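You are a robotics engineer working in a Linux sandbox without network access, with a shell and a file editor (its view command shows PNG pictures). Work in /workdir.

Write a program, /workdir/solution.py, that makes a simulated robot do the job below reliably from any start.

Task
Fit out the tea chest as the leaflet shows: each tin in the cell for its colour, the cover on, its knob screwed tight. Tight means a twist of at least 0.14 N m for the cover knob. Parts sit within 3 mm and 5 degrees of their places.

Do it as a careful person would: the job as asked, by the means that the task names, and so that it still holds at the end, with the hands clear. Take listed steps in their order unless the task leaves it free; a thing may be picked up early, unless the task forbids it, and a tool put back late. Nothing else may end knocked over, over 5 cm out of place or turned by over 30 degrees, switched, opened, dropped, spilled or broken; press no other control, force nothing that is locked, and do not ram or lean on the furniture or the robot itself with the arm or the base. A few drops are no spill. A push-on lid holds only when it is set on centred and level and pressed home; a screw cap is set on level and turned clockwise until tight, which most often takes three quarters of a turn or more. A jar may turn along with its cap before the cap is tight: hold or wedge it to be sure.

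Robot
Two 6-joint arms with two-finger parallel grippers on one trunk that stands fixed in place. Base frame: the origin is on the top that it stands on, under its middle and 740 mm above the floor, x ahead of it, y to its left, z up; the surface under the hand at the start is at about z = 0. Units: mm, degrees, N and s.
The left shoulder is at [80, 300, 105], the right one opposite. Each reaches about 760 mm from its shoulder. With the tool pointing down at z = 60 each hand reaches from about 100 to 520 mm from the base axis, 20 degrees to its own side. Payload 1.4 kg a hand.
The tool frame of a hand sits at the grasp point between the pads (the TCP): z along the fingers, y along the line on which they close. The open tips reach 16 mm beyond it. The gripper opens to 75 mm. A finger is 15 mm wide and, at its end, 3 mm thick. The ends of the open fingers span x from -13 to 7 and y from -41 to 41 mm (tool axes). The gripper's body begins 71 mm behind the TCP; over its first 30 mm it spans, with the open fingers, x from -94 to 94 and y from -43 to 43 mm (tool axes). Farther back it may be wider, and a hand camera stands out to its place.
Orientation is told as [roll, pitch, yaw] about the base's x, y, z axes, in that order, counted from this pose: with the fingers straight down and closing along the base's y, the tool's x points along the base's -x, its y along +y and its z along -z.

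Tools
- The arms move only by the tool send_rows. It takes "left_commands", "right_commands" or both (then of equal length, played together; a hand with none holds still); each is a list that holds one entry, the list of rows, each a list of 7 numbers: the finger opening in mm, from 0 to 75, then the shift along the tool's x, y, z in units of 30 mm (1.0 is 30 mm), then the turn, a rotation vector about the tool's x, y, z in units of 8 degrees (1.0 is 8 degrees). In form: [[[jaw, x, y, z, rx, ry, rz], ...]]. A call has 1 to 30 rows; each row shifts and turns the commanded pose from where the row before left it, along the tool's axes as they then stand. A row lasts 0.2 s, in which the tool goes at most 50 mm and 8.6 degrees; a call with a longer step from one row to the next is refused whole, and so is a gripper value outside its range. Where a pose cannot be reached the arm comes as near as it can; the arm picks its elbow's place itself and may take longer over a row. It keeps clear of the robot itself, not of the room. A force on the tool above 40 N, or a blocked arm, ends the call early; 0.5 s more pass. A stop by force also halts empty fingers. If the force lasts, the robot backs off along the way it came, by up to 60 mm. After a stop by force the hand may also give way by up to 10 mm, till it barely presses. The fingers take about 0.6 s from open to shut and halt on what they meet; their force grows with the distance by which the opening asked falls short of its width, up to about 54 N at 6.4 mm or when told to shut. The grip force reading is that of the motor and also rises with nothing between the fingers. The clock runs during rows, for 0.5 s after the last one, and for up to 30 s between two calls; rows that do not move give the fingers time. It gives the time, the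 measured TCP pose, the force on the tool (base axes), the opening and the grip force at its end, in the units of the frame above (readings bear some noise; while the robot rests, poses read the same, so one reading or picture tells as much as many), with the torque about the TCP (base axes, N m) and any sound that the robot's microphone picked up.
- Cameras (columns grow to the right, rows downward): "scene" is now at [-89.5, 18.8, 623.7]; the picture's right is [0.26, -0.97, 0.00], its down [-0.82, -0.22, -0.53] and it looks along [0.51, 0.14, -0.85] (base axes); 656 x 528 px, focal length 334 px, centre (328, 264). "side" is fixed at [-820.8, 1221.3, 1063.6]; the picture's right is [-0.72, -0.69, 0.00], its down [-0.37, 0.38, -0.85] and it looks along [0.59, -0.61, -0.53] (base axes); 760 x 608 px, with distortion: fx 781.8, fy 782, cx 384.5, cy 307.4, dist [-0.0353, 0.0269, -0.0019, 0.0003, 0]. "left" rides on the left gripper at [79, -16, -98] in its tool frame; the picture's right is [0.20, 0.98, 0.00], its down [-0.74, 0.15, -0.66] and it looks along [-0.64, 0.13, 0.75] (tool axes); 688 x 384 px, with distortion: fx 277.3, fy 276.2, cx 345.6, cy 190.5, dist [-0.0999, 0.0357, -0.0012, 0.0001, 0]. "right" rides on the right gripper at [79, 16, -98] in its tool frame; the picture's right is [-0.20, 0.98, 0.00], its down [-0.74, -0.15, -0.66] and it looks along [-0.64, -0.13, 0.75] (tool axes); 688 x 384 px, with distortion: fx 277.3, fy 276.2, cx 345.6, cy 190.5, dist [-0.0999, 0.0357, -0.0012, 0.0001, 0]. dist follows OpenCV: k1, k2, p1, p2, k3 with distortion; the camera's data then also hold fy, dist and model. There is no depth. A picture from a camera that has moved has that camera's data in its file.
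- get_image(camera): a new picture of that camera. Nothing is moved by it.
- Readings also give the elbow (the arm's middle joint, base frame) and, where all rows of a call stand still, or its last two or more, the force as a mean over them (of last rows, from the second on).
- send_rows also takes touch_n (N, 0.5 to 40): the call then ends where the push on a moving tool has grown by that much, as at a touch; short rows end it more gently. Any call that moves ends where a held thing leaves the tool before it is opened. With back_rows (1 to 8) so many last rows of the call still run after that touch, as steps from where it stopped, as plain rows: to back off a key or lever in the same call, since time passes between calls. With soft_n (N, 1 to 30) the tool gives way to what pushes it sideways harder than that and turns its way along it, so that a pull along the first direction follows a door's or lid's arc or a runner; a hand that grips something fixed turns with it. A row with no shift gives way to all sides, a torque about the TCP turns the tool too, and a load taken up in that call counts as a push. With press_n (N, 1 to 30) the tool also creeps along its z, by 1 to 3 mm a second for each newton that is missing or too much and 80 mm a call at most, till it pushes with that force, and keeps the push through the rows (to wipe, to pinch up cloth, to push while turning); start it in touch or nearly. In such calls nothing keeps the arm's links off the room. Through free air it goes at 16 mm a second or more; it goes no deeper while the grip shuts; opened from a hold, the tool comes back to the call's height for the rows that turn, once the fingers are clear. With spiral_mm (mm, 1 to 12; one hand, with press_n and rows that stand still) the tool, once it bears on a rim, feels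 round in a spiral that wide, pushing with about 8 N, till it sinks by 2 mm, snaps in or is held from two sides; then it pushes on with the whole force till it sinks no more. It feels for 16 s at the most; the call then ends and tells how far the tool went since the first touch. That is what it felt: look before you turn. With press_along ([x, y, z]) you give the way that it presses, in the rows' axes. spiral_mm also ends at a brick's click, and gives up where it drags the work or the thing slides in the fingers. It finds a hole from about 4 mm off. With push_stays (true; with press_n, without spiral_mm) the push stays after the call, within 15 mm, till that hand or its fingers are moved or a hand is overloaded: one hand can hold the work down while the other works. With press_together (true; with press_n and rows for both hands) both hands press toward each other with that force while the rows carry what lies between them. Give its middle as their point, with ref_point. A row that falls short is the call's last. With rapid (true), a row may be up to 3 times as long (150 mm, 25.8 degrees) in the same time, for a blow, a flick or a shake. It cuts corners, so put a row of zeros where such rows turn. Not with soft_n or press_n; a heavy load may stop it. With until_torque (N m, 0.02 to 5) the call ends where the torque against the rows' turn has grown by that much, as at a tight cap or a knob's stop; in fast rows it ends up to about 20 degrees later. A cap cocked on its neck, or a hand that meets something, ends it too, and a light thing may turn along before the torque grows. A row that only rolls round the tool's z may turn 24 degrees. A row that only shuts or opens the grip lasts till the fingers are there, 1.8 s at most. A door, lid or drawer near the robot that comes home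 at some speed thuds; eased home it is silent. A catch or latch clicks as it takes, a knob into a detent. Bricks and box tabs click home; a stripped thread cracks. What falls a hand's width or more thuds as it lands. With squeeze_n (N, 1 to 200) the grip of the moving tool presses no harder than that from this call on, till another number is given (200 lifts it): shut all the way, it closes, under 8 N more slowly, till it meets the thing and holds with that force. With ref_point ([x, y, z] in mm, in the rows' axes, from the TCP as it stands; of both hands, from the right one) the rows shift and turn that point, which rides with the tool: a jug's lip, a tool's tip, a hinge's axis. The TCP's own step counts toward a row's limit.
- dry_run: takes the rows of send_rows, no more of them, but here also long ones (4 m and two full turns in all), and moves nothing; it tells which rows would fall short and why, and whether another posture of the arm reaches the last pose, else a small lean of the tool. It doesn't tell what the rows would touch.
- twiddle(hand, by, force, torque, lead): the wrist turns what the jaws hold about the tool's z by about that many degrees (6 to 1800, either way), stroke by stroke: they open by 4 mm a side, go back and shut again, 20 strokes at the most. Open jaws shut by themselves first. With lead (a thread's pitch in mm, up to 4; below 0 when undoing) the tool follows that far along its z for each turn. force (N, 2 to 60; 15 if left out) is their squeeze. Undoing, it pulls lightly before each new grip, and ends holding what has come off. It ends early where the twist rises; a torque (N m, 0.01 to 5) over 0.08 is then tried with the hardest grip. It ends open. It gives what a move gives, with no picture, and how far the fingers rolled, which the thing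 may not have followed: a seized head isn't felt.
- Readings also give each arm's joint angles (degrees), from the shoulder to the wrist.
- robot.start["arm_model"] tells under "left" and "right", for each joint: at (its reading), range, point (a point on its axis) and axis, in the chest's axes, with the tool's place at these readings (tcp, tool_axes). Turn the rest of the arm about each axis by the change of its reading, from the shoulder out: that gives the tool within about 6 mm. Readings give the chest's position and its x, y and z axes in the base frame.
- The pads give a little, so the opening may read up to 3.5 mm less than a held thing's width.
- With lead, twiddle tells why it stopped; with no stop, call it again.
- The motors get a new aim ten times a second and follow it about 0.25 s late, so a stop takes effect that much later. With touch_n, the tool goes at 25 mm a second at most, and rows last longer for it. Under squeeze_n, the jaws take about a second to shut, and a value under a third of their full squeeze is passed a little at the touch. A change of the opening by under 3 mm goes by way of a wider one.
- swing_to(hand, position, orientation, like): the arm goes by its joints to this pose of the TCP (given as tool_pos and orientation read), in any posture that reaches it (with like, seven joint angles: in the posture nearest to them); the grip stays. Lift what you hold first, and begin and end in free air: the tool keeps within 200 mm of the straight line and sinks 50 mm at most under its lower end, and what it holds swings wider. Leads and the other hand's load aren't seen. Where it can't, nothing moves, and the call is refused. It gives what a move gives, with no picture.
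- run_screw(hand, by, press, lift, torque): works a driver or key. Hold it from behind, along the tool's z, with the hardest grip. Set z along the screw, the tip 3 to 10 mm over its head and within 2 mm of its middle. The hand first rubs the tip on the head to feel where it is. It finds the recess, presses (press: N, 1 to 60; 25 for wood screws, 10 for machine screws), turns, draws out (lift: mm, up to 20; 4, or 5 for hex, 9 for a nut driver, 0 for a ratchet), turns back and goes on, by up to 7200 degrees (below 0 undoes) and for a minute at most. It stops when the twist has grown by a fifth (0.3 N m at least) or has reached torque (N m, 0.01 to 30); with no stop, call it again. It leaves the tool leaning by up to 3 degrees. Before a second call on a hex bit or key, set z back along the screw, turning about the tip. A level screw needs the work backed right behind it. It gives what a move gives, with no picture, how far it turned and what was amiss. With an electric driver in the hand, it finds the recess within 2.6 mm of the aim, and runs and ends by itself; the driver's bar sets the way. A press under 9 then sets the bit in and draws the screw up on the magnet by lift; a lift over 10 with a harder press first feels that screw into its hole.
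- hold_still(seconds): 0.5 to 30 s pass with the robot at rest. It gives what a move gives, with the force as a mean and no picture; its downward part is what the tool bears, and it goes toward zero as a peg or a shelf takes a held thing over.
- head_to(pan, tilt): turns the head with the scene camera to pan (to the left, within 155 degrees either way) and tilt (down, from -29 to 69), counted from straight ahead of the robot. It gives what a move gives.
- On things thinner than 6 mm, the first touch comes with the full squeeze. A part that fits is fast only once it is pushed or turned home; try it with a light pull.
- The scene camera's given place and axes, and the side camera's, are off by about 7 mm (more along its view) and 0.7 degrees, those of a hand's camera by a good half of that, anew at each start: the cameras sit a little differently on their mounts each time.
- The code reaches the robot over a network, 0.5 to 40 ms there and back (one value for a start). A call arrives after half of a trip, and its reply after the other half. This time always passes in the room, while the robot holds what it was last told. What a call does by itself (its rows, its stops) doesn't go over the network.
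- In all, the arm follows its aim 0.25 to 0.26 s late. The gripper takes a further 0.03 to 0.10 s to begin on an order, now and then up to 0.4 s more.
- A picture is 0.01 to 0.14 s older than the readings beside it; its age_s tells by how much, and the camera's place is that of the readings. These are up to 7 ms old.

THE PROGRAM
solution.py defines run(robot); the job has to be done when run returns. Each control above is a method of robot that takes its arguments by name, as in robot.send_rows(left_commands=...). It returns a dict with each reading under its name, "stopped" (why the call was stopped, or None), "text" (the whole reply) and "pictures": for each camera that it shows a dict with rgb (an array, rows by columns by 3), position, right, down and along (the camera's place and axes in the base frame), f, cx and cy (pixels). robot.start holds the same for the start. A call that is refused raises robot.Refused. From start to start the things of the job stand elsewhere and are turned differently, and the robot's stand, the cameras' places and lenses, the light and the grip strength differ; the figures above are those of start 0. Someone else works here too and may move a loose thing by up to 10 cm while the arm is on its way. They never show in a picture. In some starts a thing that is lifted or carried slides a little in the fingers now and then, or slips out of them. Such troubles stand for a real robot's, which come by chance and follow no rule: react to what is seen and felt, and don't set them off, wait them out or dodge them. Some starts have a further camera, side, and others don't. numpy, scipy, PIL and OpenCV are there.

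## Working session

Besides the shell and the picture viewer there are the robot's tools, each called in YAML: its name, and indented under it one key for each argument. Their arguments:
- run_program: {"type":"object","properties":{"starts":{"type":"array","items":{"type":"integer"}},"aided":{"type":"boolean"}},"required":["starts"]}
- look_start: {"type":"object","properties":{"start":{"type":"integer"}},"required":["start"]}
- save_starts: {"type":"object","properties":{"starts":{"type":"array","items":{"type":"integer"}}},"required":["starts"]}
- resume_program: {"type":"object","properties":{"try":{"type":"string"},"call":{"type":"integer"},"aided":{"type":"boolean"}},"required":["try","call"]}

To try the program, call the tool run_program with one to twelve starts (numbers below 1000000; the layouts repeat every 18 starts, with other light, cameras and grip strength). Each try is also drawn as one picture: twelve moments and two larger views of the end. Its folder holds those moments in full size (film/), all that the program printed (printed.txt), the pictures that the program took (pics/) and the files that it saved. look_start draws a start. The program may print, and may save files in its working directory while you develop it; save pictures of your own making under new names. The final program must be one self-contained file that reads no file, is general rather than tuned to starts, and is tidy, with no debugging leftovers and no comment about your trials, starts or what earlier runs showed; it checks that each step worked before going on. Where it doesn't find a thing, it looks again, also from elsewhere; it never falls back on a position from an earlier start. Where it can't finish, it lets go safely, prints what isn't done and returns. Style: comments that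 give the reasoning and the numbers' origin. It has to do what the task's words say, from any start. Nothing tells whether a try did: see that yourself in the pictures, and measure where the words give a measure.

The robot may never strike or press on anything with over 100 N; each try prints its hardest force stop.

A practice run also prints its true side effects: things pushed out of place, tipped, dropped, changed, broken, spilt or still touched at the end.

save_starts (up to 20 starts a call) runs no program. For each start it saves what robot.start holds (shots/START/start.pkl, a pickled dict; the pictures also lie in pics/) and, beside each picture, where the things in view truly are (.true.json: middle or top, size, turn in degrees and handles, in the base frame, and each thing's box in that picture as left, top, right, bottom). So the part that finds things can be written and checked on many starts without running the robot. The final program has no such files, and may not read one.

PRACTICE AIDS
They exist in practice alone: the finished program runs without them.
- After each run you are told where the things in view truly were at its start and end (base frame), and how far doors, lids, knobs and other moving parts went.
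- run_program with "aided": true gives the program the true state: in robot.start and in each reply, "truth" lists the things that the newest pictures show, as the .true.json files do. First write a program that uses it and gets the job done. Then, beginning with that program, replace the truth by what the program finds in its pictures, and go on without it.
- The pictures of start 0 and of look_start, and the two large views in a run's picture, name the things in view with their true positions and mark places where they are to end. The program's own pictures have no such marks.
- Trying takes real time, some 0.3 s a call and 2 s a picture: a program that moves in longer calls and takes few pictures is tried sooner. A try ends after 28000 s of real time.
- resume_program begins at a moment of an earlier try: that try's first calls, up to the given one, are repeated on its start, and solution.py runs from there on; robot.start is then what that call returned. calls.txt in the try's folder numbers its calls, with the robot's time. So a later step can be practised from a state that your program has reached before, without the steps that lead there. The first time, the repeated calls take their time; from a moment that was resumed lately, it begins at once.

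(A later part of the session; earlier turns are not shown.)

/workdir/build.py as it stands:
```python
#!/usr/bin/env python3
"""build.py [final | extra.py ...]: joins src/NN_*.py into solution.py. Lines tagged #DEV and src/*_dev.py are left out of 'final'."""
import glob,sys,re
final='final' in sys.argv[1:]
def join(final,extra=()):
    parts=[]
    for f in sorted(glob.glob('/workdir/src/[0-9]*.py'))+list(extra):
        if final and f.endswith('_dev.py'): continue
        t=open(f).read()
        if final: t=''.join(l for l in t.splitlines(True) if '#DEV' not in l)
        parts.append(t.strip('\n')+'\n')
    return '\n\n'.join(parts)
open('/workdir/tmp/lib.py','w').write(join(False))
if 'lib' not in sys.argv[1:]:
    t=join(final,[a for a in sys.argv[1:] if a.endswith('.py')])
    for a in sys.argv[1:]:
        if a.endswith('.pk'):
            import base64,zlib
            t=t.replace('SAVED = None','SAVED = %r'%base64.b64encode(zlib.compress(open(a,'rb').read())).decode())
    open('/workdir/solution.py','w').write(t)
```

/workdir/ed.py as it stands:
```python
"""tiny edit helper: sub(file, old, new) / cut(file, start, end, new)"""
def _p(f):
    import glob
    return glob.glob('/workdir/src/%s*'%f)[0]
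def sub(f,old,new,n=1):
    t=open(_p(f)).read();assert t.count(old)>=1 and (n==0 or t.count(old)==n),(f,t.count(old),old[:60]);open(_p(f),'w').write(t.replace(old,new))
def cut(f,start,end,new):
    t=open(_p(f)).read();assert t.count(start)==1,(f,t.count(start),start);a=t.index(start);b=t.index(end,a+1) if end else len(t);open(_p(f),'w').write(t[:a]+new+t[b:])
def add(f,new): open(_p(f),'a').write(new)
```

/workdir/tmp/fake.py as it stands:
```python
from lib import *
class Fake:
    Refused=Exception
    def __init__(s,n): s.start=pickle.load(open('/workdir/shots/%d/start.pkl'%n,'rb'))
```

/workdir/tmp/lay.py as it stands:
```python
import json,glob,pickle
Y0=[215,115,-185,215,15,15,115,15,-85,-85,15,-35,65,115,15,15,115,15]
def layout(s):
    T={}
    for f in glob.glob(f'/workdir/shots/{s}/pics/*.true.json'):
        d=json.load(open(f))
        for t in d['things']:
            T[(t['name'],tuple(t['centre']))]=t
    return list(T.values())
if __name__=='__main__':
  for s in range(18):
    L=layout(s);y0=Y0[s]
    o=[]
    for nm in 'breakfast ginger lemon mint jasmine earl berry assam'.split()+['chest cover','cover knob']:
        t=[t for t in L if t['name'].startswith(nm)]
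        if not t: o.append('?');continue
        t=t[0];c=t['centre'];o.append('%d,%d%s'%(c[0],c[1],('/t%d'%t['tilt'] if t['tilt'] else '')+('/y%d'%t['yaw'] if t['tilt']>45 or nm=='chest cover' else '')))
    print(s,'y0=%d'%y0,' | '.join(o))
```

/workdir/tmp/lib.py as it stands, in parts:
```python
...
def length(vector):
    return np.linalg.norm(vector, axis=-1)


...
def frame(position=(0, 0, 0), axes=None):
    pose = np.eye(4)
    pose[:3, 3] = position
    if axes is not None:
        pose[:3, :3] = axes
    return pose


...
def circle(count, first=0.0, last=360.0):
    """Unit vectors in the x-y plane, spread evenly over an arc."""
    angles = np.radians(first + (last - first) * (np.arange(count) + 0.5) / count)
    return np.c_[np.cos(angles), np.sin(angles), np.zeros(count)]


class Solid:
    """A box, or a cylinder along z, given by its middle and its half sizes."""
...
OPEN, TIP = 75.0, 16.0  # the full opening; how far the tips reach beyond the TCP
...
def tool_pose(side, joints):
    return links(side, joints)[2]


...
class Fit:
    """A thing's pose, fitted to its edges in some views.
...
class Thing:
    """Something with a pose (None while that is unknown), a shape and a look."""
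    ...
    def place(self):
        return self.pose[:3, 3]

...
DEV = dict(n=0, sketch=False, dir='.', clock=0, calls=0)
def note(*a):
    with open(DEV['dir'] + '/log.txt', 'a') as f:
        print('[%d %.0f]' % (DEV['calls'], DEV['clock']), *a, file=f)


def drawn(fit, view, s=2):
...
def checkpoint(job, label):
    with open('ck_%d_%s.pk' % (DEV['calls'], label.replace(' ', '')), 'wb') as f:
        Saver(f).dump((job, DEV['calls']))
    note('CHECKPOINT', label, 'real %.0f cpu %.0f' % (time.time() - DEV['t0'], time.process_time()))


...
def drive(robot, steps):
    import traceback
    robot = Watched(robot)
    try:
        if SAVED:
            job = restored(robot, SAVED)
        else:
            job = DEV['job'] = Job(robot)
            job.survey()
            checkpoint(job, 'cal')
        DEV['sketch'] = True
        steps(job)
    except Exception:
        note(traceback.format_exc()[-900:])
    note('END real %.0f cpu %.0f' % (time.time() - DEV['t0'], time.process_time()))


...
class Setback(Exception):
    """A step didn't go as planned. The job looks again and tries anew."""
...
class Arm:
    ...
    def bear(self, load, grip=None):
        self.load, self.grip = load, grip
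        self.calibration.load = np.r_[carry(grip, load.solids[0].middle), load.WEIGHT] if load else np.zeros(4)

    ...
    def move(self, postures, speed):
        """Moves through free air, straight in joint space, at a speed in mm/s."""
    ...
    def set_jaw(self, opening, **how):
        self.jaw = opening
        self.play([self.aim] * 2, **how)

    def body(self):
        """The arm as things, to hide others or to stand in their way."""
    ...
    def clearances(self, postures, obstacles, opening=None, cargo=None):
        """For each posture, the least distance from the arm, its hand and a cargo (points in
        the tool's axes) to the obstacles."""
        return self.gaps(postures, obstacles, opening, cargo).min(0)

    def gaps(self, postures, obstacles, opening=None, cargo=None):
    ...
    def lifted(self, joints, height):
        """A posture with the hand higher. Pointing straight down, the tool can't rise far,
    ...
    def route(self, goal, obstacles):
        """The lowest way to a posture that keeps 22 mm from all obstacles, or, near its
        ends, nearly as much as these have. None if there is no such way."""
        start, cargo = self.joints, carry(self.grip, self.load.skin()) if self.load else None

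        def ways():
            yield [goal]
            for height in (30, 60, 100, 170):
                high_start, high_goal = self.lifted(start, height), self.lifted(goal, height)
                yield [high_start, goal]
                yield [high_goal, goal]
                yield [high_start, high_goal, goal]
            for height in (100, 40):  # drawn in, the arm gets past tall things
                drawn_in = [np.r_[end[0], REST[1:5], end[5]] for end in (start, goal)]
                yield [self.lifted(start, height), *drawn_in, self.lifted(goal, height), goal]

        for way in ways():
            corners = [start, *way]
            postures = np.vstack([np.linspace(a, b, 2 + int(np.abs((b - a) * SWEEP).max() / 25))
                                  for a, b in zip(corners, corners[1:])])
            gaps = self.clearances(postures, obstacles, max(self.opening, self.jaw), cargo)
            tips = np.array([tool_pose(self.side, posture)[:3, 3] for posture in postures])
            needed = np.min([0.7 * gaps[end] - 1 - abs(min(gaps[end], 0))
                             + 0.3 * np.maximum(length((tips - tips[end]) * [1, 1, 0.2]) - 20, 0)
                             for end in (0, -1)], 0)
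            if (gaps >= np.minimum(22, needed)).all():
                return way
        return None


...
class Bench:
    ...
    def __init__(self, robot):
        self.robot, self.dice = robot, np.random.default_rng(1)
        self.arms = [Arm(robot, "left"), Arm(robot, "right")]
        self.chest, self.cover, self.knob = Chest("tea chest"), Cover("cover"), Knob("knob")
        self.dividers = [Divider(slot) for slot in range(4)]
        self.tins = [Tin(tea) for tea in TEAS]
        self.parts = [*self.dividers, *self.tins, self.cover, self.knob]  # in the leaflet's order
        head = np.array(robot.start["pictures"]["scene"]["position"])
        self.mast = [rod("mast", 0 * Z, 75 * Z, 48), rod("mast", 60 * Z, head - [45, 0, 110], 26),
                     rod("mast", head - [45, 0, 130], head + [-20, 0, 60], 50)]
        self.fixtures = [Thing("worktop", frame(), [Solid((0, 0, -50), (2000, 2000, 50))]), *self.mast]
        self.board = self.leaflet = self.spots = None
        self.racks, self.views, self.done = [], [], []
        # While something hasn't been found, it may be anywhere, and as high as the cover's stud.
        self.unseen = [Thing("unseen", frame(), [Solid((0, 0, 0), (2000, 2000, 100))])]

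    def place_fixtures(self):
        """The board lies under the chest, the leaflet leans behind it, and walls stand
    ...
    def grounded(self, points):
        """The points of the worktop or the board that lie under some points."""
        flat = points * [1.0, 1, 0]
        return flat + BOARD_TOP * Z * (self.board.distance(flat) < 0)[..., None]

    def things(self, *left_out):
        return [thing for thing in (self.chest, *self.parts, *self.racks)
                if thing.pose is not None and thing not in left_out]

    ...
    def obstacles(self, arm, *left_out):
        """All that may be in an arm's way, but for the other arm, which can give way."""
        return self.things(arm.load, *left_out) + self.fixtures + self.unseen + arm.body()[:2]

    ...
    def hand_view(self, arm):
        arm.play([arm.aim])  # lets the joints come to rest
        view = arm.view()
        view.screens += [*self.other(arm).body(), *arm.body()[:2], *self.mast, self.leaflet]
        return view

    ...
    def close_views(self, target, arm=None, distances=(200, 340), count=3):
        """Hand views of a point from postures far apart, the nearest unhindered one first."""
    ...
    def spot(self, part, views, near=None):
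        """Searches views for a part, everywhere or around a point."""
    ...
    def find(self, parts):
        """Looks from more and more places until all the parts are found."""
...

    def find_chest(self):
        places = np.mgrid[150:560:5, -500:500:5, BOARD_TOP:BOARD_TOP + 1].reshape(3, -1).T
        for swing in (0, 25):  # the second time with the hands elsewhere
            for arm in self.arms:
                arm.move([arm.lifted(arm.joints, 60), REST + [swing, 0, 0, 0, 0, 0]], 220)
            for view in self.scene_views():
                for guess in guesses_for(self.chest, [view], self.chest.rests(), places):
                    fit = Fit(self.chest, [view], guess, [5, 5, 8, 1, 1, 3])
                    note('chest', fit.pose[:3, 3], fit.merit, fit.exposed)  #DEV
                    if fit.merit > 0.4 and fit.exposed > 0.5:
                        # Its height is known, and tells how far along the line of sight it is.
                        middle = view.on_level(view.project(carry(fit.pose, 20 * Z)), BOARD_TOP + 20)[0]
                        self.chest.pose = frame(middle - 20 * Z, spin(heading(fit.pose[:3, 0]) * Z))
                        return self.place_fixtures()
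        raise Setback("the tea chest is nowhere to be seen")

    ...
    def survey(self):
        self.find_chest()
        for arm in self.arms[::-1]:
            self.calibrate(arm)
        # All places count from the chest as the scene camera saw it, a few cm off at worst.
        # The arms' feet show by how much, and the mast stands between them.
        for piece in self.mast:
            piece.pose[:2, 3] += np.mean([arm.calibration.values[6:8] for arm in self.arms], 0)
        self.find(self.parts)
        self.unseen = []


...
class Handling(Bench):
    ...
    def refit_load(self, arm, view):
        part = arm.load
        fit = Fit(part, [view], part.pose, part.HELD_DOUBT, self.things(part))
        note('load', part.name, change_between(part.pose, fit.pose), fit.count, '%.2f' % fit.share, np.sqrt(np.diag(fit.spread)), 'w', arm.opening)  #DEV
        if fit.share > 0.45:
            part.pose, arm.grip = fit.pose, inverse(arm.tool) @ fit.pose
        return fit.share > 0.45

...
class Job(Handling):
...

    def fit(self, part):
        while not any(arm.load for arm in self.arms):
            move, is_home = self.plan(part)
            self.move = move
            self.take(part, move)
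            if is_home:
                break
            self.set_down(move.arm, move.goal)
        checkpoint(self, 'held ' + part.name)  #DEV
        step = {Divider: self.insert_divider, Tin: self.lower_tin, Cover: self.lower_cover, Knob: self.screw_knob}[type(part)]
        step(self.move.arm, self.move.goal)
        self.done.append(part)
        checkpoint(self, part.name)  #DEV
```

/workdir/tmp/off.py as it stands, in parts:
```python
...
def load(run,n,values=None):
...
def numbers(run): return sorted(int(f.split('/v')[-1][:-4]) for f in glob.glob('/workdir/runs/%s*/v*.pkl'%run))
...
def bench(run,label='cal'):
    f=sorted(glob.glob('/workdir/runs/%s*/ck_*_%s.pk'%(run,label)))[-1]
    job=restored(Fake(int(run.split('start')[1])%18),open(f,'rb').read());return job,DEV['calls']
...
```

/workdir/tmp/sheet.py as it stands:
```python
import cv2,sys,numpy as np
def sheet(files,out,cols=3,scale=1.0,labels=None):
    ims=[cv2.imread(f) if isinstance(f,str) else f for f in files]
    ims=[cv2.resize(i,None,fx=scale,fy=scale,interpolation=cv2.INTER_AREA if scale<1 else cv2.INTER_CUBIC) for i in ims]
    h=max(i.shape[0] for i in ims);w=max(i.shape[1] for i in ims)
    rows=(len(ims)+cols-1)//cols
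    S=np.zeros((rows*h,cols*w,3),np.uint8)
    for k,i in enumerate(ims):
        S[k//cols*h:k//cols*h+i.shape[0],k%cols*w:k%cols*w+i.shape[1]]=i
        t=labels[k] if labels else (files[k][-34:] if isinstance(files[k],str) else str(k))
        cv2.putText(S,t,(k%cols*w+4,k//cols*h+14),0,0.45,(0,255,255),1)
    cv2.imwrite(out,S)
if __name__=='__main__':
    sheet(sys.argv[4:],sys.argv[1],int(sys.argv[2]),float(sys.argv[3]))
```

View /workdir/tmp/s.jpg

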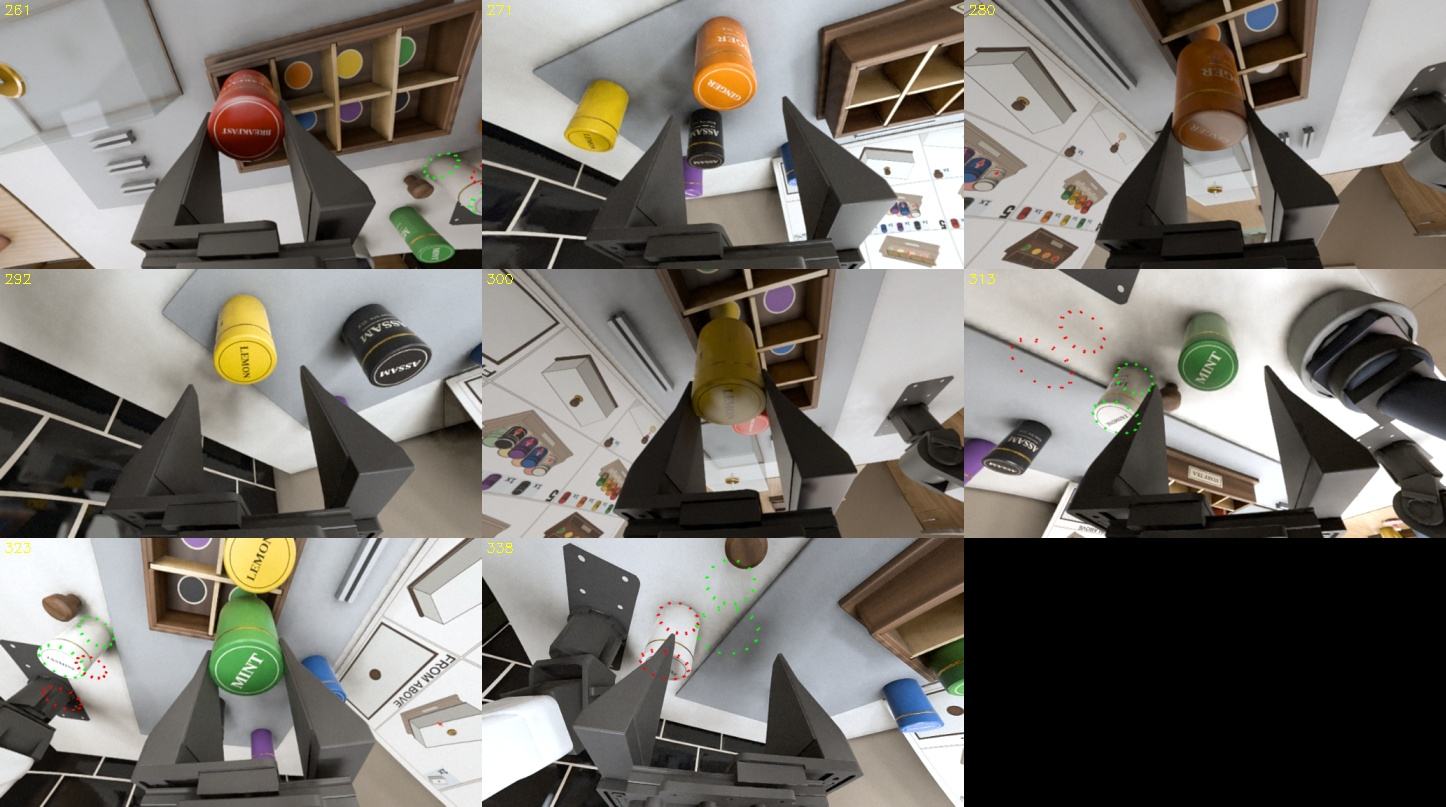

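```bash
cd /workdir && python3 - <<'E'
from ed import *
sub('60','''    def find_chest(self):''','''    def find_again(self, part):
        """Looks for a part that has been moved or has fallen: first around its last place."""
        near, part.pose, self.ceiling, views = self.grounded(part.place), None, True, []
        for target in (near, *(near + 70 * circle(3))):
            views += self.close_views(target + 30 * Z, count=1 if views else 3)
            if views and self.spot(part, views, near):
                break
        else:
            self.views = views
            self.find([part])
        self.ceiling = False

    def find_chest(self):''')
sub('60',"+ self.unseen + arm.body()[:2]","+ self.unseen * self.ceiling + arm.body()[:2]")
sub('60',"(2000, 2000, 100))])]\n","(2000, 2000, 100))])]\n        self.ceiling = True\n")
sub('60',"        self.unseen = []\n","        self.ceiling = False\n")
cut('50',"            gaps = self.clearances(postures, obstacles, max","            if (gaps >=","""            gaps = self.gaps(postures, obstacles, max(self.opening, self.jaw), cargo)
            tips = np.array([tool_pose(self.side, posture)[:3, 3] for posture in postures])
            needed = np.min([np.minimum(gaps[:, [end]], 0.7 * gaps[:, [end]]) - 2
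                             + 0.3 * np.maximum(length((tips - tips[end]) * [1, 1, 0.2]) - 20, 0)
                             for end in (0, -1)], 0)
""")
sub('50',"that keeps 22 mm from all obstacles, or, near its","that keeps 22 mm from each obstacle, or, near its")
sub('80','''    def fit(self, part):
        while not any''','''    def fit(self, part):
        for _ in range(5):
            try:
                return self.bring(part)
            except Setback as setback:
                note('SETBACK', setback)  #DEV
                self.recover(part)
        raise Setback("the %s doesn't get to its place" % part.name)

    def recover(self, part):
        for arm in self.arms:
            if arm.load:
                arm.move([arm.lifted(arm.joints, 30)], 50)
                if not self.refit_load(arm, self.hand_view(arm)):
                    arm.bear(None)
                    arm.set_jaw(OPEN)
                    checkpoint(self, 'lost')  #DEV
        if not any(arm.load for arm in self.arms):
            self.find_again(part)

    def bring(self, part):
        while not any''')
sub('45',"        DEV['sketch'] = True\n","")
sub('70','''        fit = Fit(part, [view], part.pose, part.HELD_DOUBT, self.things(part))
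''','''        for scale in (1, [4, 1, 4, 1, 4, 1]):  # the wider search is for a slide in the fingers
            fit = Fit(part, [view], part.pose, part.HELD_DOUBT * scale, self.things(part))
            if fit.share > 0.7:
                break
''')
E
cat > tmp/e2.py <<'E'
def run(robot):
    def steps(job):
        job.unseen = [Thing("unseen", frame(), [Solid((0, 0, 0), (2000, 2000, 100))])];job.ceiling=False
        for p in job.parts:
            if p not in job.done:
                job.fit(p)
    drive(robot, steps)
E
./build.py tmp/e2.py runs/014_start4/ck_331*.pk
```

```text
(no output)
```

resume_program:
  try: "014_start4"
  call: 331

```text
start 4: the program ran to its end; ended at 689 s after 175 calls; force stops 0; side effects: tc cover is still touched; picture: runs/015_start4/film.png
truly, at the start (base frame, mm): long divider middle [478.0, 15.0, 27.0], turned -90.0 degrees; short divider middle [248.0, 315.0, 27.0], turned -90.0 degrees; short divider middle [293.0, 315.0, 27.0], turned -90.0 degrees; short divider middle [338.0, 315.0, 27.0], turned -90.0 degrees; breakfast tea tin middle [252.0, -454.0, 35.0], turned 116.0 degrees; ginger tea tin middle [248.0, -205.0, 43.0], turned -147.0 degrees; lemon tea tin middle [262.0, -359.0, 43.0], turned -37.0 degrees; mint tea tin middle [73.0, -116.0, 35.0], turned -175.0 degrees; jasmine tea tin middle [174.0, -160.0, 35.0], turned -28.0 degrees; earl grey tea tin middle [491.0, -151.0, 43.0], turned 75.0 degrees; berry tea tin middle [466.0, -349.0, 43.0], turned 16.0 degrees; assam tea tin middle [353.0, -267.0, 43.0], turned -106.0 degrees; chest cover middle [443.0, 307.0, 56.0], turned -90.0 degrees; cover knob middle [159.0, -116.0, 16.0], turned 15.0 degrees; prep board middle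 [363.0, 15.0, 11.0], turned -90.0 degrees; tea chest middle [338.0, 15.0, 33.0], turned -90.0 degrees
truly, at the end (base frame, mm): long divider middle [338.0, 15.0, 37.0], turned -90.0 degrees; short divider middle [338.0, -42.0, 37.0], turned 180.0 degrees; short divider middle [338.0, 71.0, 37.0], turned 180.0 degrees; short divider middle [338.0, 15.0, 37.0], turned -180.0 degrees; breakfast tea tin middle [366.0, 97.0, 53.0], turned 76.0 degrees; ginger tea tin middle [366.0, 43.0, 53.0], turned -57.0 degrees; lemon tea tin middle [368.0, -14.0, 53.0], turned 80.0 degrees; mint tea tin middle [365.0, -69.0, 53.0], turned 73.0 degrees; jasmine tea tin middle [311.0, 98.0, 53.0], turned 145.0 degrees; earl grey tea tin middle [310.0, 41.0, 53.0], turned -173.0 degrees; berry tea tin middle [311.0, -14.0, 53.0], turned 112.0 degrees; assam tea tin middle [309.0, -69.0, 53.0], turned -148.0 degrees; chest cover middle [337.0, 16.0, 176.0], turned -90.0 degrees; cover knob middle [159.0, -116.0, 16.0], turned 15.0 degrees; tea chest middle [338.0, 15.0, 33.0], turned -90.0 degrees; prep board middle [363.0, 15.0, 11.0], turned -90.0 degrees
```

```bash
cd /workdir && ./lg 015 . 150 | grep -vE "state|settled|at hold|gripped|plan" | head -150
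```

```text
[331 0] -> left home 4.6 tilt 15 [1.93 0 29.98] [74 43 58 66 88 3.] [37 10 103 58 97 34.]
[338 459] refit jasmine tin [-1.64 -0.76 1.15 -7.51 -4.27 -0.01] 20 merit 0.17 share 0.17 exposed 0.94
[338 459] SETBACK the jasmine tin isn't where it was
[348 481] spot jasmine tin 0.68 (([110.08, -232.56, 34.06]), ([0 , 0.01, 1.]))
[348 481] -> right home 5.9 tilt 15 [1.93 0 31.02] [25 -13 134 73 85 23.] [68 34 72 66 103 -106.]
[353 494] refit jasmine tin [1.01 -0.15 0.06 -0.31 0.17 -0.] 110 merit 0.87 share 0.87 exposed 1.00
[357 499] CHECKPOINT held jasmine tin real 38 cpu 9
[361 507] load jasmine tin [-0.65 0.11 0.7 -0.09 0.49 -0.] 97 0.97 [0.08 0.05 0.15 0.09 0.12 0.2] w 46.7
[361 507] chest [0.85 -0.23 -0.3 -0.22 0.16 -0.07] 178 0.91 [0.09 0.1 0.21 0.09 0.12 0.04]
[371 515] tin [0.23 -0.29 23.28]
[372 517] tin [2.32 -0.68 -0.16]
[375 521] CHECKPOINT jasmine tin real 57 cpu 10
[375 521] -> right home 14.2 tilt 15 [1.93 0 29.98] [19 35 69 58 91 9.] [54 32 71 70 75 -66.]
[379 530] refit earl grey tin [-0.71 0.93 -0.27 -0.2 -0.16 -0.] 103 merit 0.80 share 0.80 exposed 1.00
[390 540] CHECKPOINT held earl grey tin real 72 cpu 12
[394 547] load earl grey tin [-0.37 -0.01 -0.48 -0.42 -0.04 0.] 80 0.77 [0.13 0.05 0.14 0.09 0.13 0.2] w 46.5
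[394 547] chest [-0.44 0.8 -0.85 -0.07 0.42 0.04] 64 0.89 [0.13 0.23 0.22 0.19 0.2 0.1]
[404 556] tin [-0.34 0.63 26.14]
[405 557] tin [-0.61 -0.09 0.46]
[408 561] CHECKPOINT earl grey tin real 96 cpu 12
[408 561] -> right home 10.3 tilt 10 [1.97 0 30.99] [-7 29 78 61 90 5.] [50 23 84 63 83 -34.]
[412 569] refit berry tin [-0.23 0.56 -0.45 -0.19 0.11 -0.] 111 merit 0.87 share 0.87 exposed 1.00
[416 574] CHECKPOINT held berry tin real 111 cpu 14
[420 581] load berry tin [-0.37 0.14 0.17 -0.1 0.04 0.] 88 0.85 [0.13 0.05 0.14 0.09 0.12 0.2] w 46.5
[420 581] chest [0.58 -0.05 -0.65 0.46 -0.15 0.04] 68 0.81 [0.08 0.21 0.3 0.14 0.17 0.1]
[425 585] tin [0.67 0.41 27.57]
[426 587] tin [1.07 0.64 0.44]
[429 590] CHECKPOINT berry tin real 129 cpu 15
[429 590] -> right home 10.6 tilt 10 [1.97 0 30.99] [6 5 110 54 90 7.] [41 14 97 65 99 83.]
[433 598] refit assam tin [-0.58 0.27 -0.32 0.22 0.59 0.] 116 merit 0.91 share 0.91 exposed 1.00
[437 604] CHECKPOINT held assam tin real 140 cpu 17
[441 608] load assam tin [-0.86 0.16 1.42 -0.14 0.21 0.] 80 0.81 [0.12 0.05 0.12 0.09 0.12 0.2] w 46.7
[441 608] chest [-0.71 -0.95 -0.41 0.07 -0.1 0.18] 56 0.89 [0.17 0.14 0.28 0.19 0.19 0.11]
[447 614] tin [0.9 -0.4 25.77]
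[448 615] tin [0.54 -0.31 -0.07]
[451 618] CHECKPOINT assam tin real 156 cpu 18
[451 618] -> left home 6.1 tilt 25 [-2.5 2.09 100.22] [-5 17 90 58 72 -43.] [44 15 90 53 90 4.]
[455 623] refit cover [0.38 -0.21 -0.7 0.02 0.27 -0.07] 120 merit 0.90 share 0.90 exposed 0.60
[459 628] CHECKPOINT held cover real 164 cpu 19
[461 636] REPLY send_rows stopped in row 11 (left hand): the held thing left the tool; the commanded pose is now the measured one {'heard': 'thud', 's
[461 636] SETBACK the left arm stopped in row 11 (left hand): the held thing left the tool; the commanded pose is now the measured one
[464 638] load cover [10.3 0.78 7.19 1.48 3.3 -2.17] 44 0.28 [0.3 0.16 0.23 0.08 0.15 0.15] w 0.0
[465 640] CHECKPOINT lost real 177 cpu 22
[474 656] spot cover 0.73 (([419.97, 277.85, 7.95]), ([-0., -0., 1.]))
[474 656] -> left home 6.1 tilt 25 [-2.5 2.09 100.22] [-1 19 87 59 72 -42.] [44 15 90 53 90 4.]
[478 662] refit cover [0.15 -0.81 -0.29 -0.03 -0.01 0.03] 130 merit 0.94 share 0.94 exposed 0.62
[482 668] CHECKPOINT held cover real 196 cpu 25
[485 673] load cover [-1.19 1.06 -2.65 0.27 0.43 0.01] 144 0.95 [0.09 0.07 0.08 0.03 0.04 0.04] w 4.8
[485 673] chest [1.01 0.09 -1.62 -0.15 0.04 -0.35] 26 0.93 [0.27 0.18 0.32 0.2 0.25 0.17]
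[485 673] SETBACK the chest isn't where it was
[488 676] load cover [0.02 0.03 0.01 0 -0.03 0.04] 145 0.96 [0.08 0.07 0.08 0.03 0.04 0.04] w 4.8
[488 676] CHECKPOINT held cover real 205 cpu 26
[491 677] load cover [0.02 0.02 -0 0.01 0.02 -0.01] 142 0.93 [0.09 0.07 0.08 0.03 0.04 0.04] w 4.8
[491 677] chest [0.58 0.41 -1.3 -0.2 0.08 -0.29] 28 0.93 [0.26 0.16 0.31 0.19 0.25 0.16]
[491 677] SETBACK the chest isn't where it was
[494 680] load cover [-0.01 0.01 -0.01 0.01 -0.02 0.02] 141 0.93 [0.08 0.07 0.08 0.03 0.04 0.04] w 4.8
[494 680] CHECKPOINT held cover real 211 cpu 26
[497 682] load cover [0.05 -0.01 -0.02 0.01 -0.01 0.01] 135 0.89 [0.09 0.07 0.08 0.03 0.04 0.04] w 4.8
[497 682] chest [0.4 0.72 -0.92 -0.28 0.02 -0.46] 24 0.92 [0.31 0.17 0.39 0.22 0.26 0.2]
[497 682] SETBACK the chest isn't where it was
[500 684] load cover [-0.01 0.04 0.04 0.01 -0.01 -0.] 145 0.96 [0.08 0.07 0.08 0.03 0.04 0.04] w 4.8
[500 684] CHECKPOINT held cover real 216 cpu 27
[503 686] load cover [0.04 -0.02 0.01 0.01 -0.02 0.02] 144 0.95 [0.08 0.07 0.08 0.03 0.04 0.04] w 4.8
[503 686] chest [-0.39 -0.32 -1.13 -0.28 0.11 -0.31] 23 0.96 [0.34 0.22 0.45 0.23 0.27 0.23]
[503 686] SETBACK the chest isn't where it was
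[506 688] load cover [-0.02 0.09 -0.01 -0.03 -0.01 0.01] 145 0.95 [0.08 0.06 0.08 0.03 0.04 0.04] w 4.8
[506 688] Traceback (most recent call last):
 File "solution.py", line 1080, in drive
 steps(job)
 ~~~~~^^^^^
 File "solution.py", line 2013, in steps
 job.fit(p)
 ~~~~~~~^^^
 File "solution.py", line 1980, in fit
 raise Setback("the %s doesn't get to its place" % part.name)
<run_path>.Setback: the cover doesn't get to its place

[506 688] END real 222 cpu 27
```

```bash
cd /workdir; grep REPLY runs/015_start4/log.txt; grep -E "^(36[1-9]|37[01]|38[0-9]|45[5-9]|46[01]) " runs/015_start4/moves.txt | sed 's/  */ /g; s/\[ /[/g; s/ \]/]/g; s/\. / /g; s/M .*w/w/'; cd tmp; python3 - <<'E'
from off import *
run='015_start4';N=numbers(run);ims=[]
job,c=bench(run,'heldcover')
for n in (441,478,485,503):
    v=load(run,n);ims.append(drawn(Fit(job.chest,[v],job.chest.pose,[2,2,1,.3,.3,.5],job.things(job.chest)),v))
sheet(ims,'s.jpg',2,.65)
E
```

```text
[461 636] REPLY send_rows stopped in row 11 (left hand): the held thing left the tool; the commanded pose is now the measured one {'heard': 'thud', 'stopped in row 11 (left hand)': 'the held thing left the tool; the commanded pose is now the measured one'}
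362 r at [277.8 96.1 128.1] q [68 35 61 77 103 -107.] lag [-0.13 0.68 0.2 -0.58 0.99 -0.49] F [-1.3 -0.7 1.1] w 46.7
363 r at [280 94.5 127.4] q [67 35 61 77 104 -107.] lag [-0.28 0.67 -0.08 -0.5 0.76 -0.44] F [0.4 0.3 -0.1] w 46.7
364 r at [280.1 94.7 126.2] q [68 35 61 76 103 -107.] lag [-0.09 0.47 0.12 -0.65 0.79 -0.44] F [-1.3 -1 -0.3] w 46.7
365 r at [280.5 94.9 126.2] q [68 35 61 76 104 -107.] lag [0 0.58 0.14 -0.65 0.57 -0.44] F [-0.1 0.2 0.6] w 46.7
366 r at [278.6 96.2 125.5] q [68 35 61 76 104 -107.] lag [0.05 0.54 0.13 -0.66 0.77 -0.03] F [-0.1 -0.2 0.2] w 46.7
367 r at [278.7 97.1 125.1] q [68 35 61 76 104 -107.] lag [-0.04 0.63 0.03 -0.36 0.88 0.24] F [0.3 0.1 0.1] w 46.7
368 r at [279.1 97 126.] q [68 35 61 76 104 -107.] lag [-0.06 -0.68 -0.75 0.17 0.74 0.31] F [0 -0.3 -2.1] w 46.7
369 r at [279.9 96.5 126.1] q [68 35 61 76 104 -107.] lag [-0.16 -0.46 -0.73 0.21 0.76 0.51] F [-1.6 0.1 -0.7] w 46.7
370 r at [279.7 96.5 126.1] q [68 35 61 76 104 -107.] lag [-0.15 -0.51 -0.66 0.24 0.77 0.4] F [0.3 0.5 -1.7] w 46.7
371 r at [279.7 95.6 106.3] q [68 35 66 72 104 -106.] lag [0.04 -0.71 -0.22 -0.21 0.53 0.07] F [1.3 3.5 0.3] w 46.7
380 r at [451.9 -156 95.] q [19 36 63 64 91 9.] lag [-0.14 0.45 -0.21 -0.12 -0.1 -0.08] F [1.5 0.5 0.7] w 69.7
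381 r at [451.9 -155.9 71.] q [19 36 68 59 91 9.] lag [0.07 -0.58 0.02 -0.45 0.38 0.32] F [2.9 1.3 0.6] w 69.7
382 r at [452.8 -156 70.3] q [19 36 69 58 91 9.] lag [0.05 -0.35 -0.54 0.16 0.26 0.19] F [3.1 0.6 0.5] w 69.7
383 r at [452.1 -155.2 70.2] q [19 36 69 58 90 9.] lag [0.11 -0.21 -1.29 0.59 0.35 0.35] F [-1.5 0.2 -0.6] w 69.7
384 r at [452.6 -155.1 71.5] q [19 36 69 59 91 9.] lag [0.11 -0.09 -1.21 0.48 0.35 0.2] F [-0.1 1 -1.4] w 69.7
385 r at [455.7 -155.5 73.5] q [19 36 68 58 91 9.] lag [-0.15 -0.1 -0.71 0.22 0.3 0.05] F [2.6 -0.2 0.3] w 69.7
386 r at [455 -155.8 73.4] q [19 36 68 59 91 9.] lag [-0.08 -0.15 -1.08 0.66 0.41 -0.] F [-0.7 0.4 -0.6] w 69.7
387 r at [455 -155.8 73.4] q [19 36 68 59 91 9.] lag [-0.05 -0.13 -1.07 0.84 0.41 0.13] F [0.5 0.8 -0.6] w 69.7
388 r at [453.9 -156 73.4] q [19 36 68 59 91 10.] lag [-0.05 -0.14 -1.05 0.69 0.33 0.09] F [-0.5 -0.3 -0.8] w 69.7
389 r at [453.2 -156.5 74.1] q [19 35 68 59 91 9.] lag [-0.02 -0.1 -0.94 0.38 0.32 0.09] F [1 0.9 0.] w 46.5
456 l at [407.9 305.1 130.9] q [-5 17 84 63 72 -43.] lag [-0.03 -0.64 0.36 -0.35 0.07 0.11] F [0.8 0.1 0.2] w 30.0
457 l at [408.3 305.5 108.3] q [-5 17 89 58 72 -43.] lag [0.1 -0.14 0.41 -0.24 0.08 -0.07] F [0.7 0.5 2.1] w 30.0
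458 l at [408 304.3 108.9] q [-5 17 90 58 72 -43.] lag [0.02 -0.03 0.37 -0.28 0.27 -0.07] F [1 0.2 2.4] w 4.8
459 l at [404.9 304.1 134.5] q [-5 17 83 65 72 -43.] lag [-0.06 -0.39 -1.64 -0.03 -0.03 0.15] F [-3.7 0 -4.7] w 4.8
460 r at [187.9 -303.6 249.3] q [-1 -40 104 75 89 -1.] lag [0.77 -0.14 0.55 0.38 0.61 0.26] F [0.4 -1 0.7] w 54.7
461 l at [372.6 152 278.] q [20 13 57 79 80 -19.] lag [24.75 4.4 9.38 -7.98 10.7 23.3] F [-0.2 1.2 -0.5] w 0.0
```

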